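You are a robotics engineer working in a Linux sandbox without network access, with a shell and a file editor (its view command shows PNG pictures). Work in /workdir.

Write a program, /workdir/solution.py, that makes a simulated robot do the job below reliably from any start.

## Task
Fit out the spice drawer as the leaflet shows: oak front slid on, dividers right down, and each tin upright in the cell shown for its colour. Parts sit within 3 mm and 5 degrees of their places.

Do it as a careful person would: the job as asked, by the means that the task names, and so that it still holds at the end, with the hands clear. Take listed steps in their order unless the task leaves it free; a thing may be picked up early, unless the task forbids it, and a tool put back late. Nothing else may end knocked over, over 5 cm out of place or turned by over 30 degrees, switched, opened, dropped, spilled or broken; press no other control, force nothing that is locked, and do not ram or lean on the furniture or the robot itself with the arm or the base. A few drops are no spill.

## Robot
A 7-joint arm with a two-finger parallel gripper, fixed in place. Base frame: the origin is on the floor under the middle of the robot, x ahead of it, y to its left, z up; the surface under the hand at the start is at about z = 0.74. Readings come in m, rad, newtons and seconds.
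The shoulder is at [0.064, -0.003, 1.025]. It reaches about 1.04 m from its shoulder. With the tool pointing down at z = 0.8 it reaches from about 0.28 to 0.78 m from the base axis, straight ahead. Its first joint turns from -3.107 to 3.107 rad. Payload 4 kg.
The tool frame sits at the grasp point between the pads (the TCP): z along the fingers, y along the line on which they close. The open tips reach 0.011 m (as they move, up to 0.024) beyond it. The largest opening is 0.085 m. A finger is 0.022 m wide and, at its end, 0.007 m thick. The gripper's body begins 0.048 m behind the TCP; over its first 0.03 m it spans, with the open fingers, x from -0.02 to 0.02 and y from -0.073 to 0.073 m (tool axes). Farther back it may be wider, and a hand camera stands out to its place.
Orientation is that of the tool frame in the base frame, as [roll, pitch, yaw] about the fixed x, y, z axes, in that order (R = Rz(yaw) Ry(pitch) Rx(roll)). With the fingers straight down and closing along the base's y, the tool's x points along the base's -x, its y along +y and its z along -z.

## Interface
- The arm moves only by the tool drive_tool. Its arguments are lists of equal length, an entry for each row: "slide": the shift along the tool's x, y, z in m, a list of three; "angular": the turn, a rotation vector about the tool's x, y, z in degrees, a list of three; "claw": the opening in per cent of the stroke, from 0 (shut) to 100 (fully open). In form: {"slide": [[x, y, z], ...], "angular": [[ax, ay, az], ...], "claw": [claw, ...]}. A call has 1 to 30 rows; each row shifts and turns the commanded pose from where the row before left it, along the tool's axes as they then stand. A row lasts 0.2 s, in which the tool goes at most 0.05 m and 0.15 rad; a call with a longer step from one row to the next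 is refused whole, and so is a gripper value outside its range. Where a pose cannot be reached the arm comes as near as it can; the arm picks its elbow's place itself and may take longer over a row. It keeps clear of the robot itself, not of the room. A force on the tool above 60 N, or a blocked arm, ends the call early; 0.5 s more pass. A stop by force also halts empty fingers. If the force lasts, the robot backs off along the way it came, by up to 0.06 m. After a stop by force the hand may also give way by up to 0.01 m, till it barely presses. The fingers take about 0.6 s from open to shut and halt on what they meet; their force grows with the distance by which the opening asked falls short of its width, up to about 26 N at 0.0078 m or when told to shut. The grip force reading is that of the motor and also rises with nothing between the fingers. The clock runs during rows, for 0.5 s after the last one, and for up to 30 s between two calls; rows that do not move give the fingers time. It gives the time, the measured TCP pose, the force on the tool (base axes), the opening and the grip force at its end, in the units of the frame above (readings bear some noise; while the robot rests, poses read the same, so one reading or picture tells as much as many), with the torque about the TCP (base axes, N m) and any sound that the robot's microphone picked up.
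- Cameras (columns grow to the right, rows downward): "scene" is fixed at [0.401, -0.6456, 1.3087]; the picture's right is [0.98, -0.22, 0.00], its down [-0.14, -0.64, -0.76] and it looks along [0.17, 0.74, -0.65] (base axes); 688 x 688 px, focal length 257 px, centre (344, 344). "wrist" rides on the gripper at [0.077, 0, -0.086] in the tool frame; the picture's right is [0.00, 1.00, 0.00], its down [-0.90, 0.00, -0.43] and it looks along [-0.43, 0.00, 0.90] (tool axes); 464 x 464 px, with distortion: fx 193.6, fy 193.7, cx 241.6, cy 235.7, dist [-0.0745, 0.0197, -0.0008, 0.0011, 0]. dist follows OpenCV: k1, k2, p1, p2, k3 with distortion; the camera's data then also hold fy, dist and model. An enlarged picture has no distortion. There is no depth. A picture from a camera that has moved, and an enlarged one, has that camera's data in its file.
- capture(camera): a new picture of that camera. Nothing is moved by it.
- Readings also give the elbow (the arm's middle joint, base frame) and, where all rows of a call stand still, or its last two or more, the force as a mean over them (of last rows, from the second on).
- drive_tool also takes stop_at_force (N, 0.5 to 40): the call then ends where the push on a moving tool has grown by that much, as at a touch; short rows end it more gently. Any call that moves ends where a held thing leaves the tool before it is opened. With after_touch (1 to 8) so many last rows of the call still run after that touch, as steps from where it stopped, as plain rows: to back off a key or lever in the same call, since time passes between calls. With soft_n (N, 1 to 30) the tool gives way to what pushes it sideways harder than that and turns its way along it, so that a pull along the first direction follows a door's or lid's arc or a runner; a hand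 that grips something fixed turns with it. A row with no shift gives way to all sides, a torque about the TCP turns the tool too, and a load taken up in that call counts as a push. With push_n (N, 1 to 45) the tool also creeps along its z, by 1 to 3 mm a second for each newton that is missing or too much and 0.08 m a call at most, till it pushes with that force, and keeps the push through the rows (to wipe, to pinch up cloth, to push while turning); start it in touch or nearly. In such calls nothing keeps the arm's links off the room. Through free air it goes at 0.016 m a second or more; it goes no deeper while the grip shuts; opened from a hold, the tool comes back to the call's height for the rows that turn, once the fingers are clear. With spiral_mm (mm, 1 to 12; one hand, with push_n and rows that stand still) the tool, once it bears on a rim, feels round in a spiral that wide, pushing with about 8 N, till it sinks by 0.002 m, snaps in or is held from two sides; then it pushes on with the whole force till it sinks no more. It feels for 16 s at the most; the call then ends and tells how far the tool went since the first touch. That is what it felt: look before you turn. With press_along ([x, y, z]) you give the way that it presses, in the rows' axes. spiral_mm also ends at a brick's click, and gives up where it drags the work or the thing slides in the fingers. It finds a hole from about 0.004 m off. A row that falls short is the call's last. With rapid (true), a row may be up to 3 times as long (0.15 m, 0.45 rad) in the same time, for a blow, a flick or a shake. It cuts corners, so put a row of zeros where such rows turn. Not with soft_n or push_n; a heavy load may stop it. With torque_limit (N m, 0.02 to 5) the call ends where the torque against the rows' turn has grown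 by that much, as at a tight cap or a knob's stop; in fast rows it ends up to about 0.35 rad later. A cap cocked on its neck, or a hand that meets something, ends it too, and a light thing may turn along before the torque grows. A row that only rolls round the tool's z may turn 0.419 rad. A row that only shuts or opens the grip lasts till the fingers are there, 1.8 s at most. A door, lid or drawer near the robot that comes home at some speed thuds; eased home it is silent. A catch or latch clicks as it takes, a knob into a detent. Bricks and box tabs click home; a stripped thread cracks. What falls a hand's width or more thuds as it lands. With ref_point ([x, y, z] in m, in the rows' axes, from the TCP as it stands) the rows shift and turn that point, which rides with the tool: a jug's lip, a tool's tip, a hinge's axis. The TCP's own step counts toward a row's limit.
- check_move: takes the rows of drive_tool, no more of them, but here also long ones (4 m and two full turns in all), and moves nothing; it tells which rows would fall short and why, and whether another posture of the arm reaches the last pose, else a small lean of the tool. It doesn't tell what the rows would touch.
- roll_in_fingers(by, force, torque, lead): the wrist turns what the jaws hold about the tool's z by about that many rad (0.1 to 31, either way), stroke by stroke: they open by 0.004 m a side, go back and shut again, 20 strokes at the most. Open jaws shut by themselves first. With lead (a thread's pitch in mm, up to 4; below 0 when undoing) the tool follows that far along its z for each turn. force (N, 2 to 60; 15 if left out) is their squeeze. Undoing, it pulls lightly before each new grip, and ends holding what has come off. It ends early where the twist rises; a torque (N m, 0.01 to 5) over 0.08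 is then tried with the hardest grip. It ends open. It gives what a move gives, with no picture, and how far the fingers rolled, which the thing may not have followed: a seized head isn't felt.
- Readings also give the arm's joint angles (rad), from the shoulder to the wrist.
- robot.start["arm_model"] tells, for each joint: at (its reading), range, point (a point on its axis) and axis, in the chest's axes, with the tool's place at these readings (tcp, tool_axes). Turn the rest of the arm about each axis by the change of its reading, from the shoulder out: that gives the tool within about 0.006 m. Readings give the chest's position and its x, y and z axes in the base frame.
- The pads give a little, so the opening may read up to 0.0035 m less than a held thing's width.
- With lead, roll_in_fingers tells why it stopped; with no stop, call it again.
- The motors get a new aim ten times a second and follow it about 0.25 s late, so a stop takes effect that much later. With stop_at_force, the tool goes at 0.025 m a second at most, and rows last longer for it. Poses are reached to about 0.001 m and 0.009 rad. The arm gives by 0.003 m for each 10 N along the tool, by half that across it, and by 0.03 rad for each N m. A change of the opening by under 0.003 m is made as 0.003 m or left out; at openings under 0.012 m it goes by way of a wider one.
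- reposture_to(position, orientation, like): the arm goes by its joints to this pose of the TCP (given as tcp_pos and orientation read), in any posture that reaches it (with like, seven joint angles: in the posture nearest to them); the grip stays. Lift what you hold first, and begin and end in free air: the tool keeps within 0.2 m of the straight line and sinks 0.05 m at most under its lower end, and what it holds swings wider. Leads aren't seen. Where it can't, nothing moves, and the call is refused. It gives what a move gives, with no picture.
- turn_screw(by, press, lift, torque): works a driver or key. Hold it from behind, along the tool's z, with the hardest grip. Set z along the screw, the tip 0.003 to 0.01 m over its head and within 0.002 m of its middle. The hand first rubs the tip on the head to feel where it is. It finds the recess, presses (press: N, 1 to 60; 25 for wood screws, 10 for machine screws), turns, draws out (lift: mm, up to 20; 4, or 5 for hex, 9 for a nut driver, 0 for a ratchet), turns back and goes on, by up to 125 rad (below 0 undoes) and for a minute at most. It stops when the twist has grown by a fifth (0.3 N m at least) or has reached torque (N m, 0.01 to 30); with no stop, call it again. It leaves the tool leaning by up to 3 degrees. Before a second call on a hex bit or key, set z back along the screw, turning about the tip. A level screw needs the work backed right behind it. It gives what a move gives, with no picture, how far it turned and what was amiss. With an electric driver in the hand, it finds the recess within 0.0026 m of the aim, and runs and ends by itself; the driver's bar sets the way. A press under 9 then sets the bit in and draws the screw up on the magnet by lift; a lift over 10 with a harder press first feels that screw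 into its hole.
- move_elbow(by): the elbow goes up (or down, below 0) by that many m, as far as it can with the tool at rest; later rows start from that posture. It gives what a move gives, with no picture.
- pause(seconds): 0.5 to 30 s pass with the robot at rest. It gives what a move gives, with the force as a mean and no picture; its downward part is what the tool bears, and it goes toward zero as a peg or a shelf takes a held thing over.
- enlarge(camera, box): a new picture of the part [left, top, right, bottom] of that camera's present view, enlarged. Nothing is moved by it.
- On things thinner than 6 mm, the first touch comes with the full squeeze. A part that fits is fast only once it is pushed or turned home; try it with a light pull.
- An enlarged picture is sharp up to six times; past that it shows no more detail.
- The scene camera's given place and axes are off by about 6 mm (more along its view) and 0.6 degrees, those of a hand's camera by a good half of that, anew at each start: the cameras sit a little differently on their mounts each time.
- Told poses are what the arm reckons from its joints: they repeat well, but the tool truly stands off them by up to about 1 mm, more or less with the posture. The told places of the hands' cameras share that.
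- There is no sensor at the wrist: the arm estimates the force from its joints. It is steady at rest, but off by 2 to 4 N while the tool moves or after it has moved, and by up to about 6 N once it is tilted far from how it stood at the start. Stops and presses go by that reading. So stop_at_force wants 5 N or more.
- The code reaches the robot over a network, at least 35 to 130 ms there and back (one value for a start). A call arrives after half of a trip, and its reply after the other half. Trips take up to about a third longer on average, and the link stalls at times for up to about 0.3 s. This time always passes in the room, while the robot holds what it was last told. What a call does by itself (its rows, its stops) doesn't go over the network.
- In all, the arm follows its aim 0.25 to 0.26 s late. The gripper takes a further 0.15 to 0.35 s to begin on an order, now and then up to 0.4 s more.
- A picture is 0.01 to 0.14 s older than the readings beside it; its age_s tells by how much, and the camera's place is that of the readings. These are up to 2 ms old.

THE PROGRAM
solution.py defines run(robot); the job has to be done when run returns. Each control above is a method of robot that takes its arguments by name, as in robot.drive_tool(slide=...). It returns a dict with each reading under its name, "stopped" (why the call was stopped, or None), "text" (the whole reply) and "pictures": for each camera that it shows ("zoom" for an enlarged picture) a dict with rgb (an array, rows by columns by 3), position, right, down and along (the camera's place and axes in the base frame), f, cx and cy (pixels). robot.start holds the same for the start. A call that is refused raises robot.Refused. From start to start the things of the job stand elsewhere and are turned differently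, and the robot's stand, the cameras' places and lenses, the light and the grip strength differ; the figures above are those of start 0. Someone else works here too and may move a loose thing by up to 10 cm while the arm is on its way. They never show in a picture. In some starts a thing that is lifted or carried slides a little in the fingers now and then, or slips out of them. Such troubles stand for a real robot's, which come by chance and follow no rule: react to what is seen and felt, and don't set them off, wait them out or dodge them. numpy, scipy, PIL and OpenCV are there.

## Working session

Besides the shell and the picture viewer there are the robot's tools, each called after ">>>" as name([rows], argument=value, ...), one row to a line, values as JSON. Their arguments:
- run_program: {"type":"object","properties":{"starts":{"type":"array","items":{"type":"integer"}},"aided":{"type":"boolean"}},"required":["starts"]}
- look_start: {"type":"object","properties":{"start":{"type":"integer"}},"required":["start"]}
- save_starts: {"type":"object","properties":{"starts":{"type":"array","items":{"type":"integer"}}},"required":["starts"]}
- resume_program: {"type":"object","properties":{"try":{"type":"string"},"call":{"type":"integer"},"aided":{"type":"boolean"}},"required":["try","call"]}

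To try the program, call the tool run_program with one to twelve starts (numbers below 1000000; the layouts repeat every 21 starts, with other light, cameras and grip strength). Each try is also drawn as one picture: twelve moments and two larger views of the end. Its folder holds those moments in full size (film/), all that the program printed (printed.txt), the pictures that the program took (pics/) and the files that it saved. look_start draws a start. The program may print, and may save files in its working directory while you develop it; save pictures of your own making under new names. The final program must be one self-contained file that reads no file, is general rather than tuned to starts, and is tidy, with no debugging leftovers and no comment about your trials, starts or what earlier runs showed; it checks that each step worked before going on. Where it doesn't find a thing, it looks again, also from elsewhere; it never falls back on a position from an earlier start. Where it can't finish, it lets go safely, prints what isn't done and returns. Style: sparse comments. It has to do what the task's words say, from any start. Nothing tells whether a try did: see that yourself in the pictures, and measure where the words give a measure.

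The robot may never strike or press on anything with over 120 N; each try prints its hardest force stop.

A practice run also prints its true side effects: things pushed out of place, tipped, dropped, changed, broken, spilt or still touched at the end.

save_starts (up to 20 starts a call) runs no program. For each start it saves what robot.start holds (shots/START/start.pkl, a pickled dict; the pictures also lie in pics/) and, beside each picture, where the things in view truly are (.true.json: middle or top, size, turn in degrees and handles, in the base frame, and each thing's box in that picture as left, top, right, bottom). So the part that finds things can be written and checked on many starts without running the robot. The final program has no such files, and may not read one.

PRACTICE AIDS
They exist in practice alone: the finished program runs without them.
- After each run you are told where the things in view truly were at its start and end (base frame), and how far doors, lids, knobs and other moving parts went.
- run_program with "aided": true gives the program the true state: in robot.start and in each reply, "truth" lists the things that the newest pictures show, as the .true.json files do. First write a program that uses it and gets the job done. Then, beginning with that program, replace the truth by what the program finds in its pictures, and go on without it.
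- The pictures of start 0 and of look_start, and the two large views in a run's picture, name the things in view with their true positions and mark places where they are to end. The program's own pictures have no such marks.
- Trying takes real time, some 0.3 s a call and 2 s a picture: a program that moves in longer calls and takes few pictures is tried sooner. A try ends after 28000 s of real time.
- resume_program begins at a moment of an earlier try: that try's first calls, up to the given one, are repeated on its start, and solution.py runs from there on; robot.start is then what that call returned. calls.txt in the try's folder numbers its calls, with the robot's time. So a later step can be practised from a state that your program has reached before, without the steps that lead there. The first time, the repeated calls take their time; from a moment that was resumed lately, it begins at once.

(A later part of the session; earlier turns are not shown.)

```bash
cd /workdir && sed -n 1,270p src/f_job.py
```

```text
# The tool's pose, the part's pose in the tool, the width held, the opening on the way in, and what is in the way.
Grasp = namedtuple('Grasp', 'cost tool held width opening blocker', defaults=[None] * 5)

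# Ways to put a part down, each with the number of grips that it then still needs to stand upright.
RESTS = [(0, frame())] + [(grips, frame(turn=side * np.pi / 2 * axis)) for grips, axis in ((1, Y), (2, X)) for side in (1, -1)]
GRIP_COST = 5


def rests(shape, held, opening):
    """Those ways that leave the hand pointing well down and clear of the table."""
    for grips, rest in RESTS:
        tool = rest @ inv(held)
        if tool[2, 2] < -np.cos(58 * DEG) and apply(tool, hand_points(opening))[:, 2].min() > apply(rest, shape.hull())[:, 2].min():
            yield grips, rest


def pinch(base, width, depth, slant):
    """The tool over the base, closing along its y and slanted about that, with the fingers' foremost corner so deep."""
    pad = (0.01 * np.cos(slant) + 0.011 * abs(np.sin(slant)) - depth) * Z
    return base @ tool_down(pad, 0.0, slant) @ frame((0.01 - tip_reach(width)) * Z)


def tin_holds():
    """Holds from all sides: cost, the tool's pose in the tin's frame, width and openings."""
    for slant, depth in itertools.product(np.arange(-150, 151, 7.5) * DEG, (0.017, 0.03, 0.042, 0.055, 0.068)):
        hold = tool_down(-depth * Z, 0.0, slant) @ frame((0.01 - tip_reach(TIN[0])) * Z)
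        yield 0.3 * abs(slant) + 10 * abs(depth - 0.0425 + 0.02 * np.cos(slant)), hold, TIN[0], (0.078, 0.064)


def board_holds(kind):
    """Likewise for a board: by its faces, or from one face by its edges, its grooves or its finger pull."""
    (a, b), h = kind.whole.size[:2] / 2, kind.whole.size[2]
    xs, on_face = (0.015, -0.015, 0.045, -0.045), {side: frame((0, side * b, 0), -side * np.pi / 2 * X) for side in (1, -1)}
    rims = [frame((x, 0, -h * k), k * np.pi * X) for x in xs for k in (0, 1)]
    rims += [frame((side * a, 0, -h / 2), side * np.pi / 2 * Y) for side in (1, -1)]
    spots = [(cost, rim, 2 * b, depth, (2 * b + 0.02, 2 * b + 0.012)) for rim in rims for cost, depth in ((0, 0.022), (0.7, 0.013))]
    if kind is FRONT_KIND:
        spots += [(0.7, frame(-0.052 * Z) @ on_face[1] @ frame(turn=np.pi / 2 * Z), 0.068, 0.0055, (0.073,)),
                  (0.7, frame(-(h + PULL[2]) / 2 * Z) @ on_face[-1], h - PULL[2], 0.0055, (0.085,))]
    else:
        spots += [(0.7, frame((x, 0, -h / 2)) @ face, h, 0.0055, (h + 0.012, h + 0.006)) for x in xs for face in on_face.values()]
    for (cost, base, width, depth, openings), slant, spin in itertools.product(spots, np.arange(-45, 46, 7.5) * DEG, (0, np.pi)):
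        hold = pinch(base @ frame(turn=spin * Z), width, depth, slant)
        yield cost + 5 * abs(base[0, 3]), hold, width, openings


class Job(Scene):
    """Handles the parts; trim is added to the aim in the drawer, to make up for how far off the tins have landed."""

    def __init__(self, robot):
        super().__init__(robot)
        self.trim, self.grasp, self.failed = np.zeros(3), None, []

    def best_place(self, step, held):
        """Of the step's places, the handiest for a part that is held that way, after how far it lies out of reach."""
        ways = []
        for angle in step.turns:
            place = step.place @ frame(turn=angle * DEG * Z)
            tool = raised(self.drawer.pose @ place, step.entry + 0.015) @ inv(held)
            ways.append((max(-self.arm.spare_reach(tool), 0), abs(self.arm.split(tool)[1]), place))
        return min(ways, key=lambda way: 100 * way[0] + way[1])[::2]

    def can_get_to(self, tool):
        """Whether the arm reaches the pose, and also the way there from above."""
        before = tool @ frame(-0.06 * Z)
        return all(map(self.arm.can_reach, (tool, self.arm.within_reach(before), self.arm.within_reach(self.high(before)))))

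    def fallen_grasps(self, part):
        """Ways to take a part that does not stand; a tin is taken with the jaws closing on the level."""
        if part.kind is TIN_KIND:
            axis = frame(part.pose[:3, 3], np.arctan2(*part.pose[1::-1, 2]) * Z) @ frame(turn=tilt(part.pose) * Y)
            bases = [axis @ frame(turn=spin * Z) for spin in np.arange(0, 360, 15) * DEG]
            bases, holds = [base for base in bases if abs(base[2, 1]) < 0.3], tin_holds()
        else:
            # A board that is a little askew to the fingers turns to fit them.
            bases = [raised(turned_about(part.pose, part.middle(), skew * part.pose[:3, 0]), 0.02 * abs(skew))
                     for skew in (0, 3 * DEG, -3 * DEG)]
            holds = board_holds(part.kind)
        for (cost, hold, width, openings), base in itertools.product(holds, bases):
            tool = base @ hold
            cost += 10 * np.linalg.norm(np.cross(base[:3, 2], part.pose[:3, 2]))
            if tool[2, 2] < -np.cos(58 * DEG) and self.can_get_to(tool):
                grips, rest = next(rests(part.kind.whole, inv(hold), openings[0]), (0, None))
                yaw = abs(self.arm.split(tool)[1])
                palm = hand_points(openings[-1])[hand_points(openings[-1])[:, 2] < -0.02]
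                if rest is not None and yaw < 150 * DEG and part.distance(apply(tool, palm)).min() > 0.002:
                    cost += GRIP_COST * grips + 2 + tool[2, 2] + (rest @ hold)[2, 2] + yaw / 10
                    for k, opening in enumerate(openings):
                        yield Grasp(cost + 0.2 * k, tool, inv(hold), width, opening)

    def grasps(self, part):
        """Ways to take a part that stands; far out, the hand tips towards it."""
        if part.kind is TIN_KIND:
            azimuth = self.arm.azimuth(part.pose) - heading(part.pose)
            bases = [(part.pose @ frame(turn=(azimuth + a * DEG) * Z), 0.0, 0.027, abs(a) / 300) for a in range(-120, 121, 15)]
            openings = (0.072, 0.062)
        elif part.kind is FRONT_KIND:
            bases, openings = [(part.pose, x, 0.03, abs(x) * 20) for x in (0, -0.015, 0.015)], (0.046, 0.036)
        else:
            depths = ((0.02 if part.kind is SHORT_KIND else 0.027, 0), (0.008, 1.5))
            bases, openings = [(part.pose @ frame(turn=a * Z), 0.0, *depth) for a in (0, np.pi) for depth in depths], (0.022,)
        step = next(step for step in self.todo if step.kind is part.kind)
        for (base, x, depth, cost), lean in itertools.product(bases, np.array([0, 8, -8, 16, -16, 24, -24]) * DEG):
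            hold = pinch(frame(x * X), part.size[1], depth, lean)
            cost += 200 * self.best_place(step, inv(hold))[0]
            pad, inward = apply(hold, (tip_reach(part.size[1]) - 0.01) * Z), np.sign(apply(inv(base), self.arm.shoulder)[1])
            for tip in np.arange(0, 20) * DEG:
                tool = base @ turned_about(hold, pad, -inward * tip * X)
                if self.arm.spare_reach(raised(tool, 0.015)) > 0:
                    for k, opening in enumerate(openings):
                        yield Grasp(cost + abs(lean) + 5 * tip + 0.2 * k, tool, inv(hold), part.size[1], opening)
                    break

    def plan_grasp(self, part, worst=np.inf):
        """The best grasp, given the room for the hand and those that have failed before."""
        best = Grasp(worst)
        for grasp in sorted(self.fallen_grasps(part) if part.tipped() else self.grasps(part), key=lambda grasp: grasp.cost):
            if grasp.cost > best.cost:
                break
            hand = hand_points(grasp.opening)
            room, nearest = self.clearance(apply(grasp.tool, np.vstack([hand, hand[::3] - 0.03 * Z, hand[::3] - 0.06 * Z])), part)
            cost = grasp.cost + 100 * max(0.014 - room, 0) + 1000 * max(0.004 - room, 0)
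            cost += sum(np.abs((inv(tool) @ grasp.tool - np.eye(4)) * [1, 1, 1, 20]).max() < 0.2 for tool in self.failed)
            if cost < best.cost:
                best = grasp._replace(cost=cost, blocker=nearest if room < 0.002 else None)
        return best

    def grasp_for(self, part):
        grasp = self.plan_grasp(part)
        if grasp.tool is None:
            raise Trouble(f'the {part.kind.name} is out of reach')
        log('grasp', part.kind.name, round(grasp.cost, 2), grasp.tool[:3, 3], 'yaw', round(heading(grasp.tool) / DEG), 'lean', self.arm.split(grasp.tool)[0] / DEG, grasp.width, grasp.opening, 'pad', inv(grasp.held)[:3, 3] * 1e3)  # DEV
        return grasp

    def holds_it(self):
        return -max(0.0035, 0.1 * self.grasp.width) < self.arm.width - self.grasp.width

    def move(self, *tools, **options):
        """Moves the tool and checks that what it holds is still there; False if it met something."""
        arm, part = self.arm, self.part
        done = arm.go(*tools, **options)
        if part and (not self.holds_it() or 'left the tool' in (arm.stopped or '')):
            self.part, arm.load = None, np.zeros(3)
            part.pose = arm.pose @ self.held
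            raise Slipped(f'the {part.kind.name} slipped out of the fingers')
        if not done and 'stop_at_force' not in options:
            raise Trouble('the arm did not get where it was sent')
        return done

    def carry(self, *poses, **options):
        """Moves the held part through these poses of its own."""
        return self.move(*[pose @ inv(self.held) for pose in poses], **options)

    def travel(self, tool, **options):
        if abs(self.arm.joints[2]) > 1.3 and not self.part:
            self.arm.unwind(tool_down((0.5, 0, TABLE + 0.3), 0.0))
        self.move(*self.way_to(tool), **options)

    def locate(self, part):
        """Looks at a standing part from where the hand will come down on it."""
        name, tool = part.kind.name, self.grasp_for(part).tool
        if part.kind is not TIN_KIND:
            # From over its middle, both ends of a board show as clean outlines.
            tool = self.view_from(part.pose[:3, 3] + 0.18 * Z, heading(tool))
        self.travel(tool, width=0.08)
        tag('pre ' + name)  # DEV
        shot = self.eye.look(part.corners(0.015))
        guesses = search([shot], part.shape, around(part.pose, 0.012), part.pose[2, 3], [heading(part.pose)], 2, 0.001, 0.003)
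        guesses = [frame(guess[:3, 3], part.pose[:3, :3]) for guess in guesses]
        pose, score = best_fit([shot], part.shape, [part.pose] + guesses, ON_TABLE)
        log('pre', pose[:3, 3], 'moved', (pose[:3, 3] - part.pose[:3, 3]) * 1e3, round(wrap(heading(pose) - heading(part.pose)) / DEG, 2), 'support', round(score, 2))  # DEV
        if score < 0.25:
            raise Trouble(f'the {name} is no longer where it was')
        part.pose = pose
        tag('wide')  # DEV
        self.notice(self.eye.look(apply(frame(pose[:3, 3]), box_corners((-0.1, -0.1, 0), (0.1, 0.1, 0)))), pose)

    def pick(self, part):
        arm, name, grasp = self.arm, part.kind.name, self.grasp_for(part)
        self.grasp, self.lost = grasp, [part] + [other for other in self.lost if other is not part]
        self.failed.append(grasp.tool)
        before = grasp.tool @ frame(-0.06 * Z)
        self.travel(before, width=grasp.opening, wait=2)
        if not self.move(before, grasp.tool, stop_at_force=8):
            raise Trouble(f'something is in the way of the {name}')
        arm.go(raised(arm.aim, grasp.tool[2, 3] - arm.pose[2, 3]), width=0.0, wait=7, free=False)
        if not self.holds_it() or arm.width > grasp.width + 0.003:
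            raise Trouble(f'the fingers missed the {name}')
        self.part = part
        self.failed.pop()
        self.note_hold(raised(grasp.held, (inv(arm.pose) @ grasp.tool)[2, 3]))
        self.move(raised(arm.aim, 0.02), step=0.006)
        self.move(self.high(arm.aim), step=0.02)

    def note_hold(self, held):
        self.held, self.arm.load = held, apply(held, -self.part.size[2] * Z)

    def measure_hold(self, also=np.zeros((0, 3))):
        """Sees how the part sits in the fingers; gives the picture, with the part masked out."""
        arm, kind = self.arm, self.part.kind
        top = apply(arm.pose @ self.held, kind.whole.outline()[0])
        top = top[apply(inv(arm.pose), top)[:, 0] > -0.03]
        foot = apply(arm.pose @ self.held, kind.whole.hull()) if kind is TIN_KIND else top + 0.008 * arm.pose[:3, 0]
        tag('held ' + kind.name)  # DEV
        _REC['held'] = self.held.copy()  # DEV
        shot = self.eye.look(np.vstack([top, foot, also]))
        expected = shot.tool @ self.held
        if kind is TIN_KIND:
            guesses = [raised(expected, -slid) for slid in np.arange(0, 0.021, 0.004)]
            pose, score = best_fit([shot], kind.whole, guesses, (0.005, 0.0005, 0.002, 0.002, 0.002, 0.005))
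        else:
            pose, score = best_fit([shot], kind.whole, [expected], (0.003, 0.0005, 0.0003, 0.002, 0.002, 0.005),
                                   reaches=(0.002, 0.001, 0.001))
        d = inv(expected) @ pose; log('hold', d[:3, 3] * 1e3, rotvec(d) / DEG, round(score, 2))  # DEV
        self.note_hold(inv(shot.tool) @ pose)
        shot.hide(apply(pose, kind.whole.hull()))
        return shot

    def follow_drawer(self, shot):
        drawer = fit(self.hide_seated([shot]), DRAWER_SHAPE, self.drawer.pose, (0.003, 0.003, 0, 0, 0, 0.01))
        score = support([shot], DRAWER_SHAPE, drawer)
        d = inv(self.drawer.pose) @ drawer; log('drawer now', d[:3, 3] * 1e3, rotvec(d) / DEG, round(score, 2))  # DEV
        if score < 0.15:
            raise Trouble('the drawer is no longer where it was')
        self.drawer.pose = drawer

    def lower(self, pose, force, step=0.004):
        """Lowers the held part till it bears on something; gives how far above the pose that is."""
        self.carry(raised(pose, -0.004), step=step, stop_at_force=force, free=False)
        left = (self.arm.pose @ self.held)[2, 3] - pose[2, 3]
        log('lower left', round(left * 1e3, 1))  # DEV
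        return left

    def release(self):
        arm = self.arm
        arm.go(width=min(self.grasp.width + 0.014, self.grasp.opening), wait=6, free=False)
        self.part, arm.load = None, np.zeros(3)
        self.move(arm.aim @ frame(-0.035 * Z), step=0.012)

    def set_down(self, pose):
        self.travel(pose @ inv(self.held))
        if self.carry(raised(pose, 0.008), stop_at_force=8):
            self.lower(raised(pose, -0.012), 7, 0.0015)
        self.part.pose = self.arm.pose @ self.held
        self.release()

    def places(self, rest):
        """Poses on the table for the held part in that attitude, each with its prop: a divider on end leans on a tin."""
        shape = self.part.kind.whole
        (length, thick), yaws = shape.size[:2], np.arange(0, 360, 15) * DEG
        if abs(rest[2, 0]) > 0.5 and thick < 0.01:
            lean = thick / length + 4 * DEG
            out = (TIN[0] + thick) / 2 + 0.002 + (TIN[2] - length / 2) * lean
            poses = [resting(shape, (0, side * out, 0), frame(turn=side * lean * X) @ rest) for side in (1, -1)]
            spots = [(tin, np.r_[tin.pose[:2, 3], TABLE]) for tin in self.loose if tin.kind is TIN_KIND and not tin.tipped()]
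        else:
            poses = [resting(shape, (0, 0, 0), rest)]
            spots = [(None, spot) for spot in lattice(np.arange(0.4, 0.74, 0.035), np.arange(*AREA[2:], 0.035), [TABLE])]
        return [(prop, frame(spot, yaw * Z) @ pose) for prop, spot in spots for yaw in yaws for pose in poses]

    def roomy_places(self, rest):
        """Those that are clear of all else, the roomiest and handiest first."""
        arm, body = self.arm, Part(self.part.kind, frame()).body()
        props, poses = zip(*self.places(rest))
        bodies = np.array([apply(pose, body[::len(body) // 60]) for pose in poses])
        # Other work lies on the table behind the drawer, so only the stretch beside and before it is used.
        ahead = apply(inv(self.drawer.pose), bodies)[..., 0]
        room = np.min([bodies[..., 0] - 0.34, ahead + 0.2, 0.53 - ahead], axis=(0, 2))
        for thing in self.things() + [self.seat(step) for step in self.todo]:
            room = np.minimum(room, thing.distance(bodies).min(1) + [prop is thing for prop in props])
```

```bash
cd /workdir && sed -n 271,520p src/f_job.py; cat dev/e12.py
```

```text
        handy = self.drawer.pose @ frame(0.3 * X)
        ways = [(0.1 * gap(pose, handy) + 0.01 * abs(arm.split(pose @ inv(self.held))[1]) - min(spare, 0.06), pose)
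                for pose, spare in zip(poses, room) if spare > 0.015]
        return [pose for _, pose in sorted(ways, key=lambda way: way[0])]

    def plan_aside(self):
        """Where to put the held part down: upright if the grip allows, else so that the next grip does better."""
        arm, kind, hand = self.arm, self.part.kind, hand_points(self.grasp.opening)
        for detour, (grips, rest) in itertools.product((0, 1), rests(kind.whole, self.held, self.grasp.opening)):
            for pose in self.roomy_places(rest):
                tool = pose @ inv(self.held)
                if (abs(arm.split(tool)[1]) < 140 * DEG and self.can_get_to(tool)
                        and self.clearance(apply(tool, np.vstack([hand, hand[::3] - 0.035 * Z])))[0] > 0.007
                        and self.plan_grasp(Part(kind, pose), max(GRIP_COST * (grips + detour) - 1, 2)).tool is not None):
                    log('aside', pose[:3, 3], tilt(pose) / DEG, 'lean', arm.split(tool))  # DEV
                    return pose
        raise Trouble(f'there is no room to put the {kind.name} down')

    def stand_aside(self, part):
        """Takes a part up and puts it down where there is room, as often as it takes to get it upright."""
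        for _ in range(5):
            if not part.tipped():
                self.locate(part)
            self.pick(part)
            self.set_down(self.plan_aside())
            if not self.examine(part):
                break
            if not part.tipped():
                return
        raise Trouble(f'the {part.kind.name} does not stand yet')

    def make_room(self, step, part):
        """Stands the part and all fallen tins up, and puts aside what is in the way of the fingers or in the part's place."""
        place = self.seat(step).body()
        for _ in range(10):
            awkward = [other for other in self.loose if (other.tipped() and (other is part or other.kind is TIN_KIND))
                       or (other is not part and other.distance(place).min() < 0.004)]
            target = max(awkward, key=lambda other: other.middle()[2], default=part)
            grasp = self.plan_grasp(target)
            if grasp.blocker in self.loose and self.plan_grasp(grasp.blocker).cost < grasp.cost:
                self.stand_aside(grasp.blocker)
                if target.tipped() and not self.examine(target):
                    break
            elif awkward:
                self.stand_aside(target)
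            else:
                return
        raise Trouble(f'the way to the {step.name} is not clear')

    def level(self, place):
        """Presses the held part onto something flat, which sets it straight in the fingers."""
        arm, size = self.arm, self.part.size
        if self.part.kind is FRONT_KIND:
            rest = self.drawer.pose @ frame(0.02 * X) @ place
        else:
            rests = [self.drawer.pose @ frame((0, side * (DRAWER[1] - WALL) / 2, size[2]), a * Z)
                     for side in (1, -1) for a in (0, np.pi)]
            rest = min(rests, key=lambda r: abs(arm.split(r @ inv(self.held))[1]) + np.linalg.norm(r[:2, 3]))
        self.travel(rest @ inv(self.held))
        self.carry(raised(rest, 0.02), stop_at_force=8)
        left = self.lower(raised(rest, -0.012), 9, 0.002) - 0.012
        self.note_hold(inv(arm.pose) @ raised(arm.pose @ self.held, -left))
        log('level', round(left * 1e3, 1))  # DEV

    def weave_in(self, seat, step):
        """Starts a part into its grooves, weaving about as it sinks so that both sides find their way."""
        rows = np.arange(1, 58)
        weave = np.c_[np.sin(rows * np.pi / 5), np.sin(rows * np.pi / 2)] * 0.0012
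        way = np.c_[weave, step.entry - np.linspace(-0.0025, 0.005, len(rows))]
        # The front keeps off the drawer till it is past the rim.
        off = -0.002 * Y * (step.kind is FRONT_KIND)
        way = [off + (step.entry + 0.008) * Z, off + way[0] * Z] + list(way + np.outer(np.clip(1 - rows / 12, 0, 1), off))
        return self.carry(*[seat @ frame(point) for point in way], stop_at_force=12, free=False)

    def look_at_place(self, seat):
        """Looks from beside it whether the place of the held part is clear."""
        tool = self.high(self.drawer.pose @ frame(-0.07 * X) @ inv(self.drawer.pose) @ seat @ inv(self.held))
        self.travel(tool @ frame(-0.06 * X))
        tag('place')  # DEV
        shot = self.eye.look(apply(seat, self.part.shape.corners(0.05)))
        shot.hide(apply(shot.tool @ self.held, self.part.shape.hull()))
        self.notice(shot, seat)

    def insert(self, step):
        arm, kind = self.arm, step.kind
        place = self.best_place(step, self.held)[1]
        if kind is FRONT_KIND:
            self.look_at_place(self.drawer.pose @ place)
        for _ in range(4):
            seat = self.drawer.pose @ place
            self.travel(seat @ inv(self.held))
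            self.carry(raised(seat, step.entry + 0.015), step=0.015, stop_at_force=8)
            self.follow_drawer(self.measure_hold(apply(seat, box_corners((-0.03, -0.07, 0), (0.03, 0.07, 0)))))
            seat = frame(self.trim) @ self.drawer.pose @ place
            if kind is TIN_KIND or self.weave_in(seat, step):
                # The fingers on a short divider have to stop above the long one.
                end, allowed = (0.027, -0.001) if kind is SHORT_KIND else (0.0, 0.012)
                if self.lower(raised(seat, end), 10) < allowed:
                    self.loose.remove(self.part)
                    self.part.pose = seat
                    return self.release()
            log('RETRY', step.name)  # DEV
            self.move(self.high(arm.aim), step=0.01)
            if kind is not TIN_KIND:
                self.level(place)
        raise Trouble(f'the {step.name} does not go in')

    def press(self, step, force):
        """Pushes on the top of a part with the shut fingers; gives how far above its place it stays."""
        arm, seat = self.arm, self.seat(step).pose
        yaw = heading(arm.aim) - wrap(heading(arm.aim) - heading(seat), np.pi)
        tool = raised(tool_down(seat[:3, 3], yaw), tip_reach(0))
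        self.move(raised(tool, max(0.03, arm.aim[2, 3] - tool[2, 3])), width=0.0, wait=4)
        self.move(raised(tool, -0.005), step=0.005, stop_at_force=force, free=False)
        left = arm.pose[2, 3] - tool[2, 3]
        log('press left', round(left * 1e3, 1))  # DEV
        self.move(raised(arm.aim, 0.02))
        return left

    def inspect(self, step):
        """Looks straight down on a part's place; gives how far off it sits."""
        seat, shape = self.seat(step), step.kind.seated
        yaw = np.clip(self.arm.split(self.arm.aim)[1], -100 * DEG, 100 * DEG) + self.arm.azimuth(seat.pose)
        beside = 0.04 * seat.pose[:3, 1] * -1 * (step.kind is FRONT_KIND)
        self.travel(self.view_from(seat.pose[:3, 3] + beside + 0.17 * Z, yaw), width=0.07)
        tag('after ' + step.name)  # DEV
        shot = self.eye.look(apply(seat.pose, box_corners((-0.09, -0.08, 0), (0.09, 0.08, 0))))
        # A divider's ends are out of sight in the grooves.
        lengthwise = 0.003 * (step.kind in (TIN_KIND, FRONT_KIND))
        pose, score = best_fit([shot], shape, [seat.pose], (lengthwise, 0.003, 0, 0, 0, 0.01))
        if step.kind is TIN_KIND or step.kind is FRONT_KIND:
            shot.hide(apply(pose, shape.hull()))
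        self.follow_drawer(shot)
        off = (pose - self.seat(step).pose)[:2, 3]
        log('inspect', step.name, off * 1e3, round(score, 2))  # DEV
        if score < 0.2:
            raise Trouble(f'the {step.name} is not in its place')
        return off

    def centre(self, step, off):
        """Shuts the fingers on a tin along the diagonal of its cell that it is off by, which centres it."""
        arm, seat = self.arm, frame(self.trim) @ self.seat(step).pose
        tools = [seat @ tool_down((0, 0, tip_reach(TIN[0]) - 0.027), a * DEG) for a in step.turns]
        tool = max(tools, key=lambda t: abs(t[:2, 1] @ off) - 1e-5 * abs(arm.split(t)[1]))
        self.travel(tool, width=0.064)
        if self.move(tool, stop_at_force=8):
            arm.go(width=0.0, wait=6, free=False)
            arm.go(width=0.062, wait=6, free=False)
        self.move(raised(arm.aim, 0.035), step=0.012)

    def settle(self, step):
        """Brings a part that is in its place right home, and checks that."""
        if step.kind is TIN_KIND:
            off = self.inspect(step)
            self.trim = np.clip(self.trim - 0.4 * np.r_[off, 0].clip(-0.002, 0.002), -0.0015, 0.0015)
            for _ in range(3):
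                if np.linalg.norm(off) > 0.0016:
                    self.centre(step, off)
                    off = self.inspect(step)
            if np.linalg.norm(off) < 0.0028:
                return
        else:
            for force, allowed in ((10, 0.002), (16, 0.002), (24, 0.0035)):
                if self.press(step, force) < allowed and np.linalg.norm(self.inspect(step)) < 0.004:
                    return
        raise Trouble(f'the {step.name} is not in its place')

    def review(self):
        """Looks at each tin once more; one that has been shifted is centred, or else has to be done again."""
        for step in [step for step in self.done if step.kind is TIN_KIND]:
            self.done.remove(step)
            self.todo.append(step)
            if np.linalg.norm(self.inspect(step)) > 0.0022:
                self.settle(step)
            self.done.append(self.todo.pop())

    def fit_part(self, step):
        parts = [part for part in self.loose if part.kind is step.kind]
        if step.kind is TIN_KIND:
            part = self.choose_tin(step, parts)
        else:
            part = min(parts, key=lambda part: self.plan_grasp(part).cost, default=None)
        if not part:
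            raise Missing(f'the {step.name} is not to be found')
        self.make_room(step, part)
        self.locate(part)
        self.pick(part)
        try:
            self.measure_hold()
            self.insert(step)
        except Slipped:
            if gap(part.pose, self.seat(step).pose) > 0.01:
                raise
            self.loose.remove(part)
            self.arm.go(self.high(self.arm.aim))
        self.settle(step)

    def let_go(self):
        """Puts down what the hand holds, a board where it came from, and lifts the hand clear."""
        arm = self.arm
        try:
            if self.part:
                self.set_down(self.plan_aside() if self.part.kind is TIN_KIND else self.part.pose)
        except Trouble:
            self.part, arm.load = None, np.zeros(3)
        arm.go(width=min(arm.width + 0.014, 0.085), wait=5, free=False)
        arm.go(self.high(arm.aim), step=0.02, wait=1)

    def run(self):
        known, setbacks = False, Counter()
        while True:
            # Tins don't depend on each other, so one that fails for good is left out.
            steps = [step for step in self.todo if setbacks[step.name] < 6 or step.kind is not TIN_KIND]
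            if not steps or setbacks[steps[0].name] >= 6:
                break
            step = steps[0]
            try:
                if not known:
                    self.take_stock()
                    known = True
                self.fit_part(step)
                self.todo.remove(step)
                self.done.append(step)
                if not self.todo:
                    self.review()
            except Exception as trouble:
                if not isinstance(trouble, Trouble): import traceback; print(traceback.format_exc())  # DEV
                print(f'{step.name}: {trouble}')
                log('TROUBLE', round(self.arm.t, 1), trouble)  # DEV
                setbacks[step.name] += 3 if isinstance(trouble, Missing) else 1
                known = False
                self.let_go()
        if self.drawer:
            self.arm.go(*self.way_to(self.view_from(self.drawer.pose[:3, 3] + 0.35 * Z, 0.0)))
        print('Not done: ' + ', '.join(step.name for step in self.todo) if self.todo else 'The drawer is fitted out.')


def run(robot):
    Job(robot).run()


def run(robot):
    """Dev: lets each divider go once, right after it has been lifted."""
    job = Job(robot); arm = job.arm
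    rng = np.random.default_rng(int(abs(robot.start['tcp_pos'][0]) * 1e4) + 1)
    job.todo = job.todo[1:6] + job.todo[:1] + job.todo[6:]
    job.review = lambda: None
    orig, hold, dropped = job.fit_part, job.measure_hold, set()
    def measure_hold(*a):
        name = job.todo[0].name
        if name not in dropped and name in ('long divider', 'short divider 1', 'short divider 3'):
            dropped.add(name)
            part = job.part
            job.carry(raised(arm.aim @ job.held, -rng.uniform(0, 0.04)) @ frame(turn=rng.uniform(-4, 4) * DEG * Y))
            arm.go(width=0.025, wait=5, free=False)
            job.part, arm.load = None, np.zeros(3); part.pose = arm.pose @ job.held
            raise Slipped('dropped on purpose')
        return hold(*a)
    def fit_part(step):
        if step.kind is FRONT_KIND or step.kind is TIN_KIND: raise KeyboardInterrupt
        orig(step)
    job.fit_part, job.measure_hold = fit_part, measure_hold
    try: job.run()
    except KeyboardInterrupt: pass
```

```bash
cd /workdir && ls runs/032_start68 runs/032_start68/pics | head -40; cat runs/032_start68/printed.txt; grep -n -v '   go\|   shot' runs/032_start68/log.txt | cut -c1-200 | head -150
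```

```text
runs/032_start68:
calls.txt
film
film.png
log.txt
pics
printed.txt
shots.pkl
solution.py

runs/032_start68/pics:
000_scene.json
000_scene.png
000_wrist.json
000_wrist.png
005_zoom.json
005_zoom.png
007_zoom.json
007_zoom.png
010_zoom.json
010_zoom.png
012_zoom.json
012_zoom.png
014_zoom.json
014_zoom.png
017_zoom.json
017_zoom.png
019_zoom.json
019_zoom.png
021_zoom.json
021_zoom.png
024_zoom.json
024_zoom.png
026_zoom.json
026_zoom.png
029_zoom.json
029_zoom.png
031_zoom.json
031_zoom.png
034_zoom.json
long divider: dropped on purpose
long divider: the fingers missed the long divider
long divider: the fingers missed the long divider
long divider: the fingers missed the long divider
long divider: the fingers missed the long divider
long divider: the long divider is not in its place
Not done: long divider, short divider 1, short divider 2, short divider 3, short divider 4, oak front, cinnamon tin, paprika tin, turmeric tin, thyme tin, cloves tin, ginger tin, poppy seed tin, mace tin, nutmeg tin, juniper tin
3:== survey
6:== survey
9:== survey
12:== survey
15:== survey
18:== survey
21:== survey
24:== survey
26:drawer far [ 0.5649 -0.1079  0.7963] 0.63
28:== drawer
31:== drawer
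34:== drawer
37:== drawer
39:drawer [ 0.5673 -0.1094  0.798 ] -89.93865595557743 [0.82, 0.84, 0.85, 0.72] cal [ 0.536  0.321 -4.345] [0.223 0.105 0.11 ]
40:find tin [0.73 0.63 0.66 0.58 0.68 0.67 0.47 0.48 0.59 0.56 0.21 0.19 0.19 0.12 0.12 0.08 0.11 0.14]
41:find oak front [0.54 0.15 0.23 0.15 0.11 0.18 0.16 0.21 0.17]
42:find long divider [0.56 0.38 0.38 0.32 0.3  0.25 0.3  0.26 0.23]
43:find short divider [0.72 0.67 0.72 0.49 0.35 0.33 0.49 0.46 0.45 0.39 0.37 0.26]
45:== round short divider
48:== round short divider
51:== round short divider
53:closer short divider [ 0.7115 -0.1565  0.789 ] 0.33 0.34
56:== survey
59:== survey
62:== survey
65:== survey
68:== survey
71:== survey
74:== survey
77:== survey
79:drawer far [ 0.5672 -0.1093  0.7981] 0.77
80:find short divider [0.69 0.7  0.62 0.49 0.58 0.44 0.46 0.41 0.41]
82:== round short divider
85:== round short divider
88:== round short divider
90:closer short divider [ 0.7139 -0.1569  0.7887] 0.58 0.78
91:  part tin [ 0.6861 -0.3159  0.8252] -0.0 0 ginger
92:  part tin [ 0.6933 -0.3963  0.825 ] 0.0 0 nutmeg
93:  part tin [0.6304 0.1278 0.8252] -0.0 0 mace
94:  part tin [ 0.4905 -0.4838  0.8249] 0.0 0 turmeric
95:  part tin [ 0.4903 -0.4052  0.825 ] -0.0 0 juniper
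96:  part tin [0.7122 0.2262 0.8253] -0.0 0 poppy seed
97:  part tin [0.3936 0.0493 0.8251] -0.0 0 paprika
98:  part tin [0.6328 0.2442 0.8252] -0.0 0 cinnamon
99:  part tin [0.5619 0.2125 0.8249] -0.0 0 cloves
100:  part tin [0.7417 0.1361 0.825 ] -0.0 0 thyme
101:  part oak front [ 0.7562 -0.377   0.8319] 85.9 0 
102:  part long divider [ 0.773  -0.0667  0.789 ] 101.4 0 
103:  part short divider [ 0.7509 -0.1491  0.789 ] 101.5 0 
104:  part short divider [ 0.7208 -0.0003  0.7892] 101.4 0 
105:  part short divider [ 0.6835 -0.0075  0.7892] 101.4 0 
106:  part short divider [ 0.7139 -0.1569  0.7887] 101.5 0 
107:grasp long divider 0.2 [ 0.773  -0.0667  0.786 ] yaw 101 lean [ 0. -0.  0.] 0.006 0.022 pad [ 0.     0.    -3.079]
109:== pre long divider
111:pre [ 0.7729 -0.0671  0.789 ] moved [-0.141 -0.408 -0.056] -0.05 support 0.66
112:== wide
114:grasp long divider 0.21 [ 0.7729 -0.0671  0.7859] yaw 101 lean [ 0.  0. -0.] 0.006 0.022 pad [ 0.     0.    -3.079]
122:TROUBLE 116.0 dropped on purpose
127:== survey
130:== survey
133:== survey
136:== survey
139:== survey
142:== survey
145:== survey
148:== survey
150:drawer far [ 0.5672 -0.1092  0.7983] 0.79
151:find tin [0.77 0.66 0.72 0.57 0.67 0.68 0.47 0.49 0.56 0.55 0.22 0.13 0.21 0.1  0.19 0.1  0.13 0.14]
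152:find oak front [0.57 0.17 0.13 0.15 0.12 0.13 0.15 0.23 0.15]
153:find long divider [0.29 0.29 0.25 0.25 0.25 0.3  0.17 0.25 0.25]
155:== round long divider
158:== round long divider
161:== round long divider
163:closer long divider [ 0.7376 -0.0842  0.7889] 0.29 0.3
165:== round long divider
168:== round long divider
171:== round long divider
173:closer long divider [ 0.7338 -0.0655  0.789 ] 0.29 0.27
176:== round long divider
179:== round long divider
182:== round long divider
184:closer long divider [ 0.7458 -0.1245  0.7888] 0.3 0.3
185:find short divider [0.7  0.68 0.62 0.62 0.44 0.43 0.38 0.26 0.27 0.35 0.32 0.28]
186:near long divider [ 0.78   -0.0637  0.7608] 102 90 support 0.57 square 0.56 0.77
187:  final 0.62
189:== round long divider
192:== round long divider
195:== round long divider
197:near long divider [ 0.78   -0.0641  0.7599] -78 91 support 0.67 square 0.60 0.76
198:  final 0.69
199:  part tin [ 0.686  -0.3156  0.8254] 0.0 0 ginger
200:  part tin [ 0.6931 -0.3957  0.8253] 0.0 0 nutmeg
201:  part tin [0.6306 0.1277 0.8253] 0.0 0 mace
202:  part tin [ 0.4905 -0.4833  0.825 ] 0.0 0 turmeric
203:  part tin [ 0.4906 -0.4044  0.8251] 0.0 0 juniper
204:  part tin [0.7119 0.2257 0.8253] 0.0 0 poppy seed
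205:  part tin [0.3936 0.0499 0.8251] 0.0 0 paprika
206:  part tin [0.6329 0.2441 0.8252] 0.0 0 cinnamon
207:  part tin [0.7417 0.1356 0.8251] 0.0 0 thyme
208:  part tin [0.5617 0.2117 0.8251] 0.0 0 cloves
209:  part oak front [ 0.7557 -0.3765  0.832 ] 85.8 0 
210:  part short divider [ 0.7504 -0.1492  0.7895] 101.6 0 
211:  part short divider [ 0.7206 -0.0001  0.7892] 101.4 0 
212:  part short divider [ 0.6835 -0.0074  0.7892] 101.2 0 
213:  part short divider [ 0.7131 -0.1567  0.7892] 101.9 0 
214:  part long divider [ 0.8015 -0.0596  0.761 ] -77.9 90 
215:grasp long divider 8.08 [ 0.789  -0.101   0.7834] yaw -76 lean [-37.219  -5.355   0.   ] 0.044 0.055999999999999994 pad [ 37.872 -21.419 -22.   ]
219:TROUBLE 260.3 the fingers missed the long divider
224:== survey
227:== survey
230:== survey
233:== survey
236:== survey
239:== survey
242:== survey
245:== survey
247:drawer far [ 0.5672 -0.1091  0.7985] 0.77
248:find tin [0.72 0.7  0.6  0.69 0.68 0.66 0.51 0.54 0.58 0.56 0.23 0.2  0.19 0.11 0.12 0.1  0.12 0.12]
249:find oak front [0.56 0.22 0.2  0.16 0.13 0.17 0.2  0.2  0.21]
250:find long divider [0.28 0.27 0.25 0.25 0.28 0.28 0.25 0.27 0.16]
252:== round long divider
255:== round long divider
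258:== round long divider
260:closer long divider [ 0.7387 -0.0895  0.7892] 0.27 0.31
262:== round long divider
265:== round long divider
268:== round long divider
270:closer long divider [ 0.7309 -0.0652  0.789 ] 0.25 0.2
272:== round long divider
275:== round long divider
278:== round long divider
280:closer long divider [ 0.6954 -0.0678  0.7888] 0.27 0.25
281:find short divider [0.7  0.59 0.65 0.65 0.37 0.28 0.26 0.34 0.31 0.3  0.28 0.35]
282:near long divider [ 0.7676 -0.0673  0.7611] -78 89 support 0.56 square 0.54 0.85
283:  final 0.60
285:== round long divider
288:== round long divider
291:== round long divider
293:near long divider [ 0.7677 -0.0677  0.7603] 102 91 support 0.66 square 0.63 0.85
294:  final 0.71
295:  part tin [ 0.6858 -0.3155  0.8254] 0.0 0 ginger
296:  part tin [0.6303 0.1278 0.8254] -0.0 0 mace
297:  part tin [ 0.6929 -0.3954  0.8252] -0.0 0 nutmeg
298:  part tin [ 0.4906 -0.4044  0.8251] 0.0 0 juniper
299:  part tin [ 0.4907 -0.483   0.825 ] 0.0 0 turmeric
300:  part tin [0.7119 0.226  0.8253] -0.0 0 poppy seed
301:  part tin [0.6329 0.2438 0.8251] -0.0 0 cinnamon
302:  part tin [0.7413 0.1356 0.8252] 0.0 0 thyme
303:  part tin [0.5622 0.2118 0.8252] -0.0 0 cloves
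304:  part tin [0.3936 0.05   0.8252] 0.0 0 paprika
```

```bash
cd /workdir && cat off.py v2.py res.py
```

```text
"""offline helpers: rebuild Shots from a run folder"""
import pickle,glob,json,sys,re,time,types,os
import numpy as np,cv2
from PIL import Image
exec(''.join(open(f).read() for f in ['src/a_geom.py']+sorted(glob.glob('src/[b-y]_*.py'))))
np.set_printoptions(precision=4,suppress=True,linewidth=220)
def log(*a): pass
def tag(*a): pass
def load(run,useoff=False,tags=None,ns=None):
    R=[];f=open(run+'/shots.pkl','rb')
    while 1:
        try:R.append(pickle.load(f))
        except EOFError:break
    fs=[p for p in sorted(glob.glob(run+'/pics/*zoom.png'),key=lambda p:int(os.path.basename(p).split('_')[0]))]
    fs=fs[len(fs)-len(R):]
    eye=types.SimpleNamespace(mount=R[0]['mount'],offset=R[-1]['offset'].copy() if useoff else np.eye(4))
    out=[]
    for r,p in zip(R,fs):
        if tags and not any(r['tag'].startswith(t) for t in tags): continue
        if ns and r['n'] not in ns: continue
        r['rgb']=np.array(Image.open(p).convert('RGB')); s=Shot(r,eye,r['width']); s.tag=r['tag']; s.n=r['n']; s.path=p; s.rec=r; out.append(s)
    return out,eye
def truth(start):
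    T={}
    for c in('scene','wrist'):
        for t in json.load(open(f'shots/{start%21}/pics/000_{c}.true.json'))['things']: T[t['name'],tuple(t['centre'])]=t
    return list(T.values())
def startno(run): return int(re.search(r'start(\d+)',run)[1])
def overlay(s,items,sc=1,mask=True):
    im=cv2.resize(s.rgb.astype(np.uint8),None,fx=sc,fy=sc,interpolation=cv2.INTER_CUBIC)
    if mask:
        cs,_=cv2.findContours(cv2.resize(s.free,None,fx=sc,fy=sc),cv2.RETR_LIST,cv2.CHAIN_APPROX_SIMPLE); cv2.drawContours(im,cs,-1,(0,255,255),1)
    for shape,pose in items:
        for u in project_edges(s,shape,pose)[2]: cv2.circle(im,(int((u[0]+.5)*sc),int((u[1]+.5)*sc)),1,(0,0,255),-1 )
    cv2.putText(im,f'{s.n} {s.tag}',(3,14),0,.5,(0,255,255),1)
    return im
def mont(ims,cols,out='m.png',sz=None):
    if sz: ims=[cv2.resize(i,(sz,sz),interpolation=cv2.INTER_AREA) for i in ims]
    ims=list(ims)
    while len(ims)%cols: ims.append(ims[0]*0)
    Image.fromarray(np.vstack([np.hstack(ims[i:i+cols]) for i in range(0,len(ims),cols)])).save(out)
from off import *
run=sys.argv[1]; ns=list(map(int,sys.argv[2].split(',')))
S,_=load(run,True,ns=ns)
mont([overlay(s,[],mask=False) for s in S],int(sys.argv[3]),sys.argv[4] if len(sys.argv)>4 else 'm.png',sz=420)
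"""short report of a run's logs"""
import sys,re,glob
for run in sys.argv[1:]:
    L=open(run+'/log.txt').read().split('\n')
    g=lambda k:[l for l in L if l.startswith(k)]
    num=lambda l:[float(x) for x in re.findall(r'-?\d+\.\d*(?:e-?\d+)?',l)]
    t=[l for l in L if l.startswith('   go')][-1].split()[1]
    print(run[5:],'t',t,'| press',' '.join(l.split()[-1] for l in g('press')),'| retry',[l[6:] for l in g('RETRY')])
    print('   off',' '.join('%.1f'%((num(l)[-3]**2+num(l)[-2]**2)**.5) for l in g('inspect')),'| min sup pre %.2f hold %.2f dr %.2f insp %.2f'%tuple(min([num(l)[-1] for l in g(k)] or [9]) for k in('pre ','hold','drawer now','inspect')),'margin',min([num(l)[-1] for l in g('choose')] or [0]),'closer',len(g('closer')))
    for l in g('TROUBLE')+g('noticed'): print('   ',l[:150])
```

```bash
cd /workdir && sed -n '114,123p;214,222p' runs/032_start68/log.txt | cut -c1-260; grep -n -B1 -A5 '^grasp long' runs/032_start68/log.txt | sed -n 20,80p | cut -c1-260; grep -n 'shot' runs/032_start68/log.txt | sed -n '40,48p'
```

```text
grasp long divider 0.21 [ 0.7729 -0.0671  0.7859] yaw 101 lean [ 0.  0. -0.] 0.006 0.022 pad [ 0.     0.    -3.079]
   go 103.3 [ 0.7729 -0.0671  0.8732] miss [-0.754  0.425  0.494] [ 0.06   0.207 -0.015] F [-0.1  1.4  1. ] w 0.0221 el 1.17 q [-0.1  1.2 -0.3  0.3  0.2  1.6  1.8]  
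   go 107.4 [ 0.7729 -0.0671  0.7859] miss [-0.452 -0.083 -0.165] [-0.32  -0.119 -0.014] F [-1.5  0.2  2.9] w 0.0221 el 1.14 q [-0.1  1.3 -0.3  0.4  0.3  1.4  1.8]  
   go 110.1 [ 0.7728 -0.0671  0.786 ] miss [-0.095  0.027 -0.344] [ 0.064  0.297 -0.012] F [-0.8  0.1  2.4] w 0.006 el 1.14 q [-0.1  1.3 -0.3  0.4  0.2  1.4  1.8]  
   go 111.6 [ 0.7728 -0.0671  0.806 ] miss [-0.381  0.026  0.156] [ 0.064  0.297 -0.012] F [-0.3  0.5 -1.5] w 0.006 el 1.14 q [-0.1  1.3 -0.3  0.4  0.2  1.5  1.8]  
   go 113.2 [ 0.7716 -0.067   0.8898] miss [ 0.031  0.479 -0.355] [ 0.247  0.083 -0.129] F [ 0.   0.8 -3.4] w 0.006 el 1.17 q [-0.1  1.2 -0.3  0.3  0.2  1.6  1.8]  
   go 113.9 [ 0.7716 -0.067   0.8596] miss [0.809 1.035 1.9  ] [-0.127 -0.147 -0.039] F [-0.4 -0.4 -0.7] w 0.006 el 1.18 q [-0.1  1.2 -0.2  0.4  0.3  1.5  1.8]  
   go 116.0 [ 0.7717 -0.0669  0.8598] miss [-0.092  0.305 -0.638] [ 0.118 -0.129 -0.034] F [0.1 0.6 0. ] w 0.0247 el 1.18 q [-0.1  1.2 -0.2  0.4  0.3  1.5  1.8]  
TROUBLE 116.0 dropped on purpose
   go 118.0 [ 0.7717 -0.0669  0.8598] miss [-0.092  0.305 -0.538] [ 0.118 -0.129 -0.034] F [0.2 0.6 0.1] w 0.0387 el 1.18 q [-0.1  1.2 -0.2  0.4  0.3  1.5  1.8]  
  part long divider [ 0.8015 -0.0596  0.761 ] -77.9 90 
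grasp long divider 8.08 [ 0.789  -0.101   0.7834] yaw -76 lean [-37.219  -5.355   0.   ] 0.044 0.055999999999999994 pad [ 37.872 -21.419 -22.   ]
   go 252.4 [ 0.7838 -0.0648  0.8758] miss [ 0.283 -0.025  0.116] [-0.039 -0.318  0.128] F [ 0.8 -1.1 -1. ] w 0.0564 el 1.16 q [ 0.2  1.2  0.3  0.5  0.3  1.4 -1.5]  
   go 257.1 [ 0.789  -0.101   0.7834] miss [-0.506 -0.749 -0.118] [0.032 0.017 0.29 ] F [-0.9  2.3  1.7] w 0.0564 el 1.12 q [ 0.2  1.3  0.4  0.6  0.3  1.2 -1.6]  
   go 260.3 [ 0.789  -0.1011  0.7835] miss [0.946 0.261 3.657] [-0.084  0.143  0.035] F [-0.6 -0.9  4. ] w 0.0 el 1.12 q [ 0.2  1.3  0.4  0.6  0.3  1.3 -1.6]  
TROUBLE 260.3 the fingers missed the long divider
   go 262.6 [ 0.789  -0.1011  0.7835] miss [0.546 0.661 4.557] [-0.221  0.146 -0.01 ] F [ 0.  -2.1  1.3] w 0.014 el 1.12 q [ 0.2  1.3  0.4  0.6  0.3  1.3 -1.6]  
   go 264.4 [ 0.7889 -0.1011  0.8758] miss [ 0.252 -0.231  0.486] [-0.186  0.035 -0.063] F [ 1.1 -1.5  0. ] w 0.014 el 1.16 q [ 0.2  1.2  0.4  0.5  0.3  1.4 -1.5]  
   go 266.3 [ 0.789  -0.1011  0.8759] miss [ 0.321 -0.102  0.325] [-0.163  0.031 -0.056] F [ 1.1 -1.5 -0.1] w 0.0848 el 1.16 q [ 0.2  1.2  0.4  0.5  0.3  1.4 -1.5]  
218-   go 260.3 [ 0.789  -0.1011  0.7835] miss [0.946 0.261 3.657] [-0.084  0.143  0.035] F [-0.6 -0.9  4. ] w 0.0 el 1.12 q [ 0.2  1.3  0.4  0.6  0.3  1.3 -1.6]  
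219-TROUBLE 260.3 the fingers missed the long divider
220-   go 262.6 [ 0.789  -0.1011  0.7835] miss [0.546 0.661 4.557] [-0.221  0.146 -0.01 ] F [ 0.  -2.1  1.3] w 0.014 el 1.12 q [ 0.2  1.3  0.4  0.6  0.3  1.3 -1.6]  
--
310-  part long divider [ 0.7892 -0.063   0.761 ] 102.1 90 
311:grasp long divider 9.51 [ 0.7768 -0.1044  0.7834] yaw -76 lean [-37.218  -5.365   0.   ] 0.044 0.049999999999999996 pad [-37.872  21.419 -22.   ]
312-   go 401.2 [ 0.7716 -0.0681  0.8757] miss [-0.455 -0.257  0.121] [-0.017 -0.028 -0.023] F [ 1.  -1.3  1.4] w 0.0499 el 1.18 q [ 0.3  1.2  0.5  0.6  0.2  1.3 -1.5]  
313-   go 405.9 [ 0.7768 -0.1044  0.7835] miss [0.126 0.27  0.15 ] [-0.083 -0.138 -0.028] F [ 1.5 -0.4  2.5] w 0.0497 el 1.13 q [ 0.3  1.3  0.5  0.7  0.2  1.2 -1.5]  
314-   go 409.1 [ 0.7768 -0.1043  0.7833] miss [1.222 0.42  3.871] [0.189 0.21  0.179] F [-0.1 -1.4  7. ] w 0.0 el 1.14 q [ 0.3  1.3  0.5  0.7  0.2  1.2 -1.5]  
315-TROUBLE 409.1 the fingers missed the long divider
316-   go 411.4 [ 0.7768 -0.1043  0.7833] miss [0.922 0.42  3.971] [0.189 0.21  0.179] F [-2.  -2.3  2.3] w 0.014 el 1.14 q [ 0.3  1.3  0.5  0.7  0.2  1.2 -1.5]  
--
419-  part short divider [0.7144 0.0112 0.761 ] -80.6 90 
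420:grasp long divider 1.03 [ 0.725  -0.096   0.7875] yaw 99 lean [15.787  2.601 -0.   ] 0.006 0.022 pad [-3.837  0.    -0.974]
421-   go 565.5 [ 0.7372 -0.1687  0.8819] miss [-0.471  0.406 -0.923] [ 0.204  0.224 -0.221] F [-0.1  0.9  1.1] w 0.0803 el 1.19 q [-0.3  1.2 -0.5  0.4  0.4  1.6  1.9]  
422-== pre long divider
423-   shot 92 pre long divider
424-pre [ 0.7226 -0.0809  0.7885] moved [-1.75  11.331  0.014] -0.07 support 0.32
425-== wide
426-   shot 93 wide
427:grasp long divider 0.37 [ 0.7226 -0.0809  0.7854] yaw 99 lean [-0. -0.  0.] 0.006 0.022 pad [ 0.     0.    -3.079]
428-   go 567.2 [ 0.7227 -0.0809  0.8731] miss [ 0.141 -0.066 -0.143] [-0.032 -0.003  0.166] F [ 0.1 -1.6  1.6] w 0.0224 el 1.23 q [-0.3  1.1 -0.5  0.7  0.4  1.4  1.7]  
429-   go 571.3 [ 0.7227 -0.0809  0.7854] miss [0.0248 0.0393 0.775 ] [-0.095 -0.002  0.108] F [-1.1 -1.1  3.6] w 0.0224 el 1.20 q [-0.3  1.2 -0.5  0.8  0.5  1.2  1.6]  
430-   go 574.2 [ 0.7227 -0.0809  0.7847] miss [ 0.122  0.334 -0.422] [-0.083 -0.002  0.094] F [ 1.2 -1.1 -0.1] w 0.0 el 1.20 q [-0.3  1.2 -0.5  0.8  0.5  1.2  1.6]  
431-TROUBLE 574.2 the fingers missed the long divider
432-   go 576.0 [ 0.7227 -0.0809  0.7847] miss [ 0.022  0.334 -0.522] [-0.083 -0.002  0.094] F [ 1.3 -1.5 -0.3] w 0.014 el 1.20 q [-0.3  1.2 -0.5  0.8  0.5  1.2  1.6]  
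--
525-  part short divider [0.7205 0.0121 0.761 ] -80.7 90 
526:grasp long divider 1.02 [ 0.7249 -0.096   0.7878] yaw 99 lean [15.787  2.602 -0.   ] 0.006 0.022 pad [-3.837  0.    -0.974]
527-   go 721.1 [ 0.7371 -0.1686  0.8822] miss [-0.075 -0.985 -0.101] [0.091 0.404 0.181] F [-1.3 -0.1 -0.6] w 0.0801 el 1.19 q [-0.3  1.2 -0.4  0.4  0.4  1.6  1.9]  
528-== pre long divider
529-   shot 114 pre long divider
530-pre [ 0.7225 -0.0814  0.7888] moved [-1.799 10.756 -0.005] 0.03 support 0.33
531-== wide
532-   shot 115 wide
533:grasp long divider 0.39 [ 0.7225 -0.0814  0.7857] yaw -81 lean [-0. -0.  0.] 0.006 0.022 pad [ 0.     0.    -3.079]
534-   go 727.3 [ 0.7225 -0.0814  0.873 ] miss [ 0.025  0.177 -0.226] [-0.207  0.169  0.003] F [ 0.6 -0.3  1.2] w 0.0224 el 1.24 q [-0.1  1.   0.1  0.7 -0.   1.4 -1.3]  
535-   go 731.3 [ 0.7225 -0.0815  0.7857] miss [-0.08  -0.229  0.502] [-0.201  0.168  0.003] F [ 0.  -1.6  4.1] w 0.0224 el 1.21 q [-0.1  1.1  0.1  0.8 -0.1  1.2 -1.3]  
536-   go 733.8 [ 0.7225 -0.0815  0.7853] miss [ 0.03  -0.2   -0.061] [-0.176  0.147  0.002] F [-0.4 -1.3  2.9] w 0.0 el 1.21 q [-0.1  1.1  0.1  0.8 -0.1  1.2 -1.3]  
537-TROUBLE 733.8 the fingers missed the long divider
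538-   go 735.8 [ 0.7225 -0.0815  0.7853] miss [ 0.03  -0.2   -0.061] [-0.176  0.147  0.002] F [-0.4 -1.2  3. ] w 0.014 el 1.21 q [-0.1  1.1  0.1  0.8 -0.1  1.2 -1.3]  
--
631-  part short divider [0.7208 0.0123 0.761 ] -80.6 90 
632:grasp long divider 1.07 [ 0.7248 -0.0965  0.7872] yaw 99 lean [15.79   2.582 -0.   ] 0.006 0.022 pad [-3.837  0.    -0.974]
633-   go 883.2 [ 0.7368 -0.1691  0.8815] miss [-0.298 -1.623 -1.028] [-0.022  0.172  0.161] F [0.5 1.3 0.5] w 0.0801 el 1.19 q [-0.3  1.2 -0.4  0.4  0.4  1.6  1.9]  
634-== pre long divider
635-   shot 136 pre long divider
636-pre [ 0.723  -0.0829  0.7881] moved [-1.161  9.729  0.003] 0.06 support 0.31
637-== wide
638-   shot 137 wide
639:grasp long divider 0.81 [ 0.7224 -0.0792  0.7872] yaw 99 lean [-15.788  -2.597   0.   ] 0.006 0.022 pad [ 3.837  0.    -0.974]
640-   go 885.2 [ 0.7197 -0.0628  0.8755] miss [-0.152  0.216  0.414] [-0.138 -0.102 -0.174] F [ 0.4 -0.4  1. ] w 0.0224 el 1.26 q [-0.1  1.  -0.3  0.9  0.6  1.3  1.5]  
641-   go 890.1 [ 0.7223 -0.0792  0.7872] miss [0.0642 0.2695 0.8099] [-0.224 -0.099 -0.062] F [-1.1  0.6  4.5] w 0.0221 el 1.22 q [-0.1  1.1 -0.3  1.   0.6  1.1  1.4]  
642-   go 892.7 [ 0.7223 -0.0792  0.7865] miss [1.151 0.164 1.333] [-0.368 -0.201 -0.055] F [0.8 1.7 3.8] w 0.006 el 1.22 q [-0.1  1.1 -0.3  1.   0.6  1.1  1.4]  
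643-   go 894.0 [ 0.7223 -0.0792  0.8064] miss [ 0.261 -0.345 -1.139] [-0.196  0.028 -0.054] F [-0.1 -2.3 -1.5] w 0.006 el 1.23 q [-0.1  1.1 -0.3  1.   0.6  1.2  1.5]  
644-   go 895.5 [ 0.7224 -0.0792  0.8927] miss [ 0.206 -0.248 -0.038] [-0.171  0.024 -0.048] F [ 0.6 -0.1 -0.8] w 0.006 el 1.26 q [-0.1  1.  -0.3  0.9  0.6  1.3  1.5]  
166:   shot 40 round long divider
169:   shot 41 round long divider
172:   shot 42 round long divider
177:   shot 43 round long divider
180:   shot 44 round long divider
183:   shot 45 round long divider
190:   shot 46 round long divider
193:   shot 47 round long divider
196:   shot 48 round long divider
```

```bash
cd /workdir && grep -n 'shot' runs/032_start68/log.txt | sed -n '66,72p'; python3 v2.py runs/032_start68 46,47,48,66,67,68 3 m.png
```

```text
286:   shot 66 round long divider
289:   shot 67 round long divider
292:   shot 68 round long divider
321:   shot 69 survey
324:   shot 70 survey
327:   shot 71 survey
330:   shot 72 survey
```

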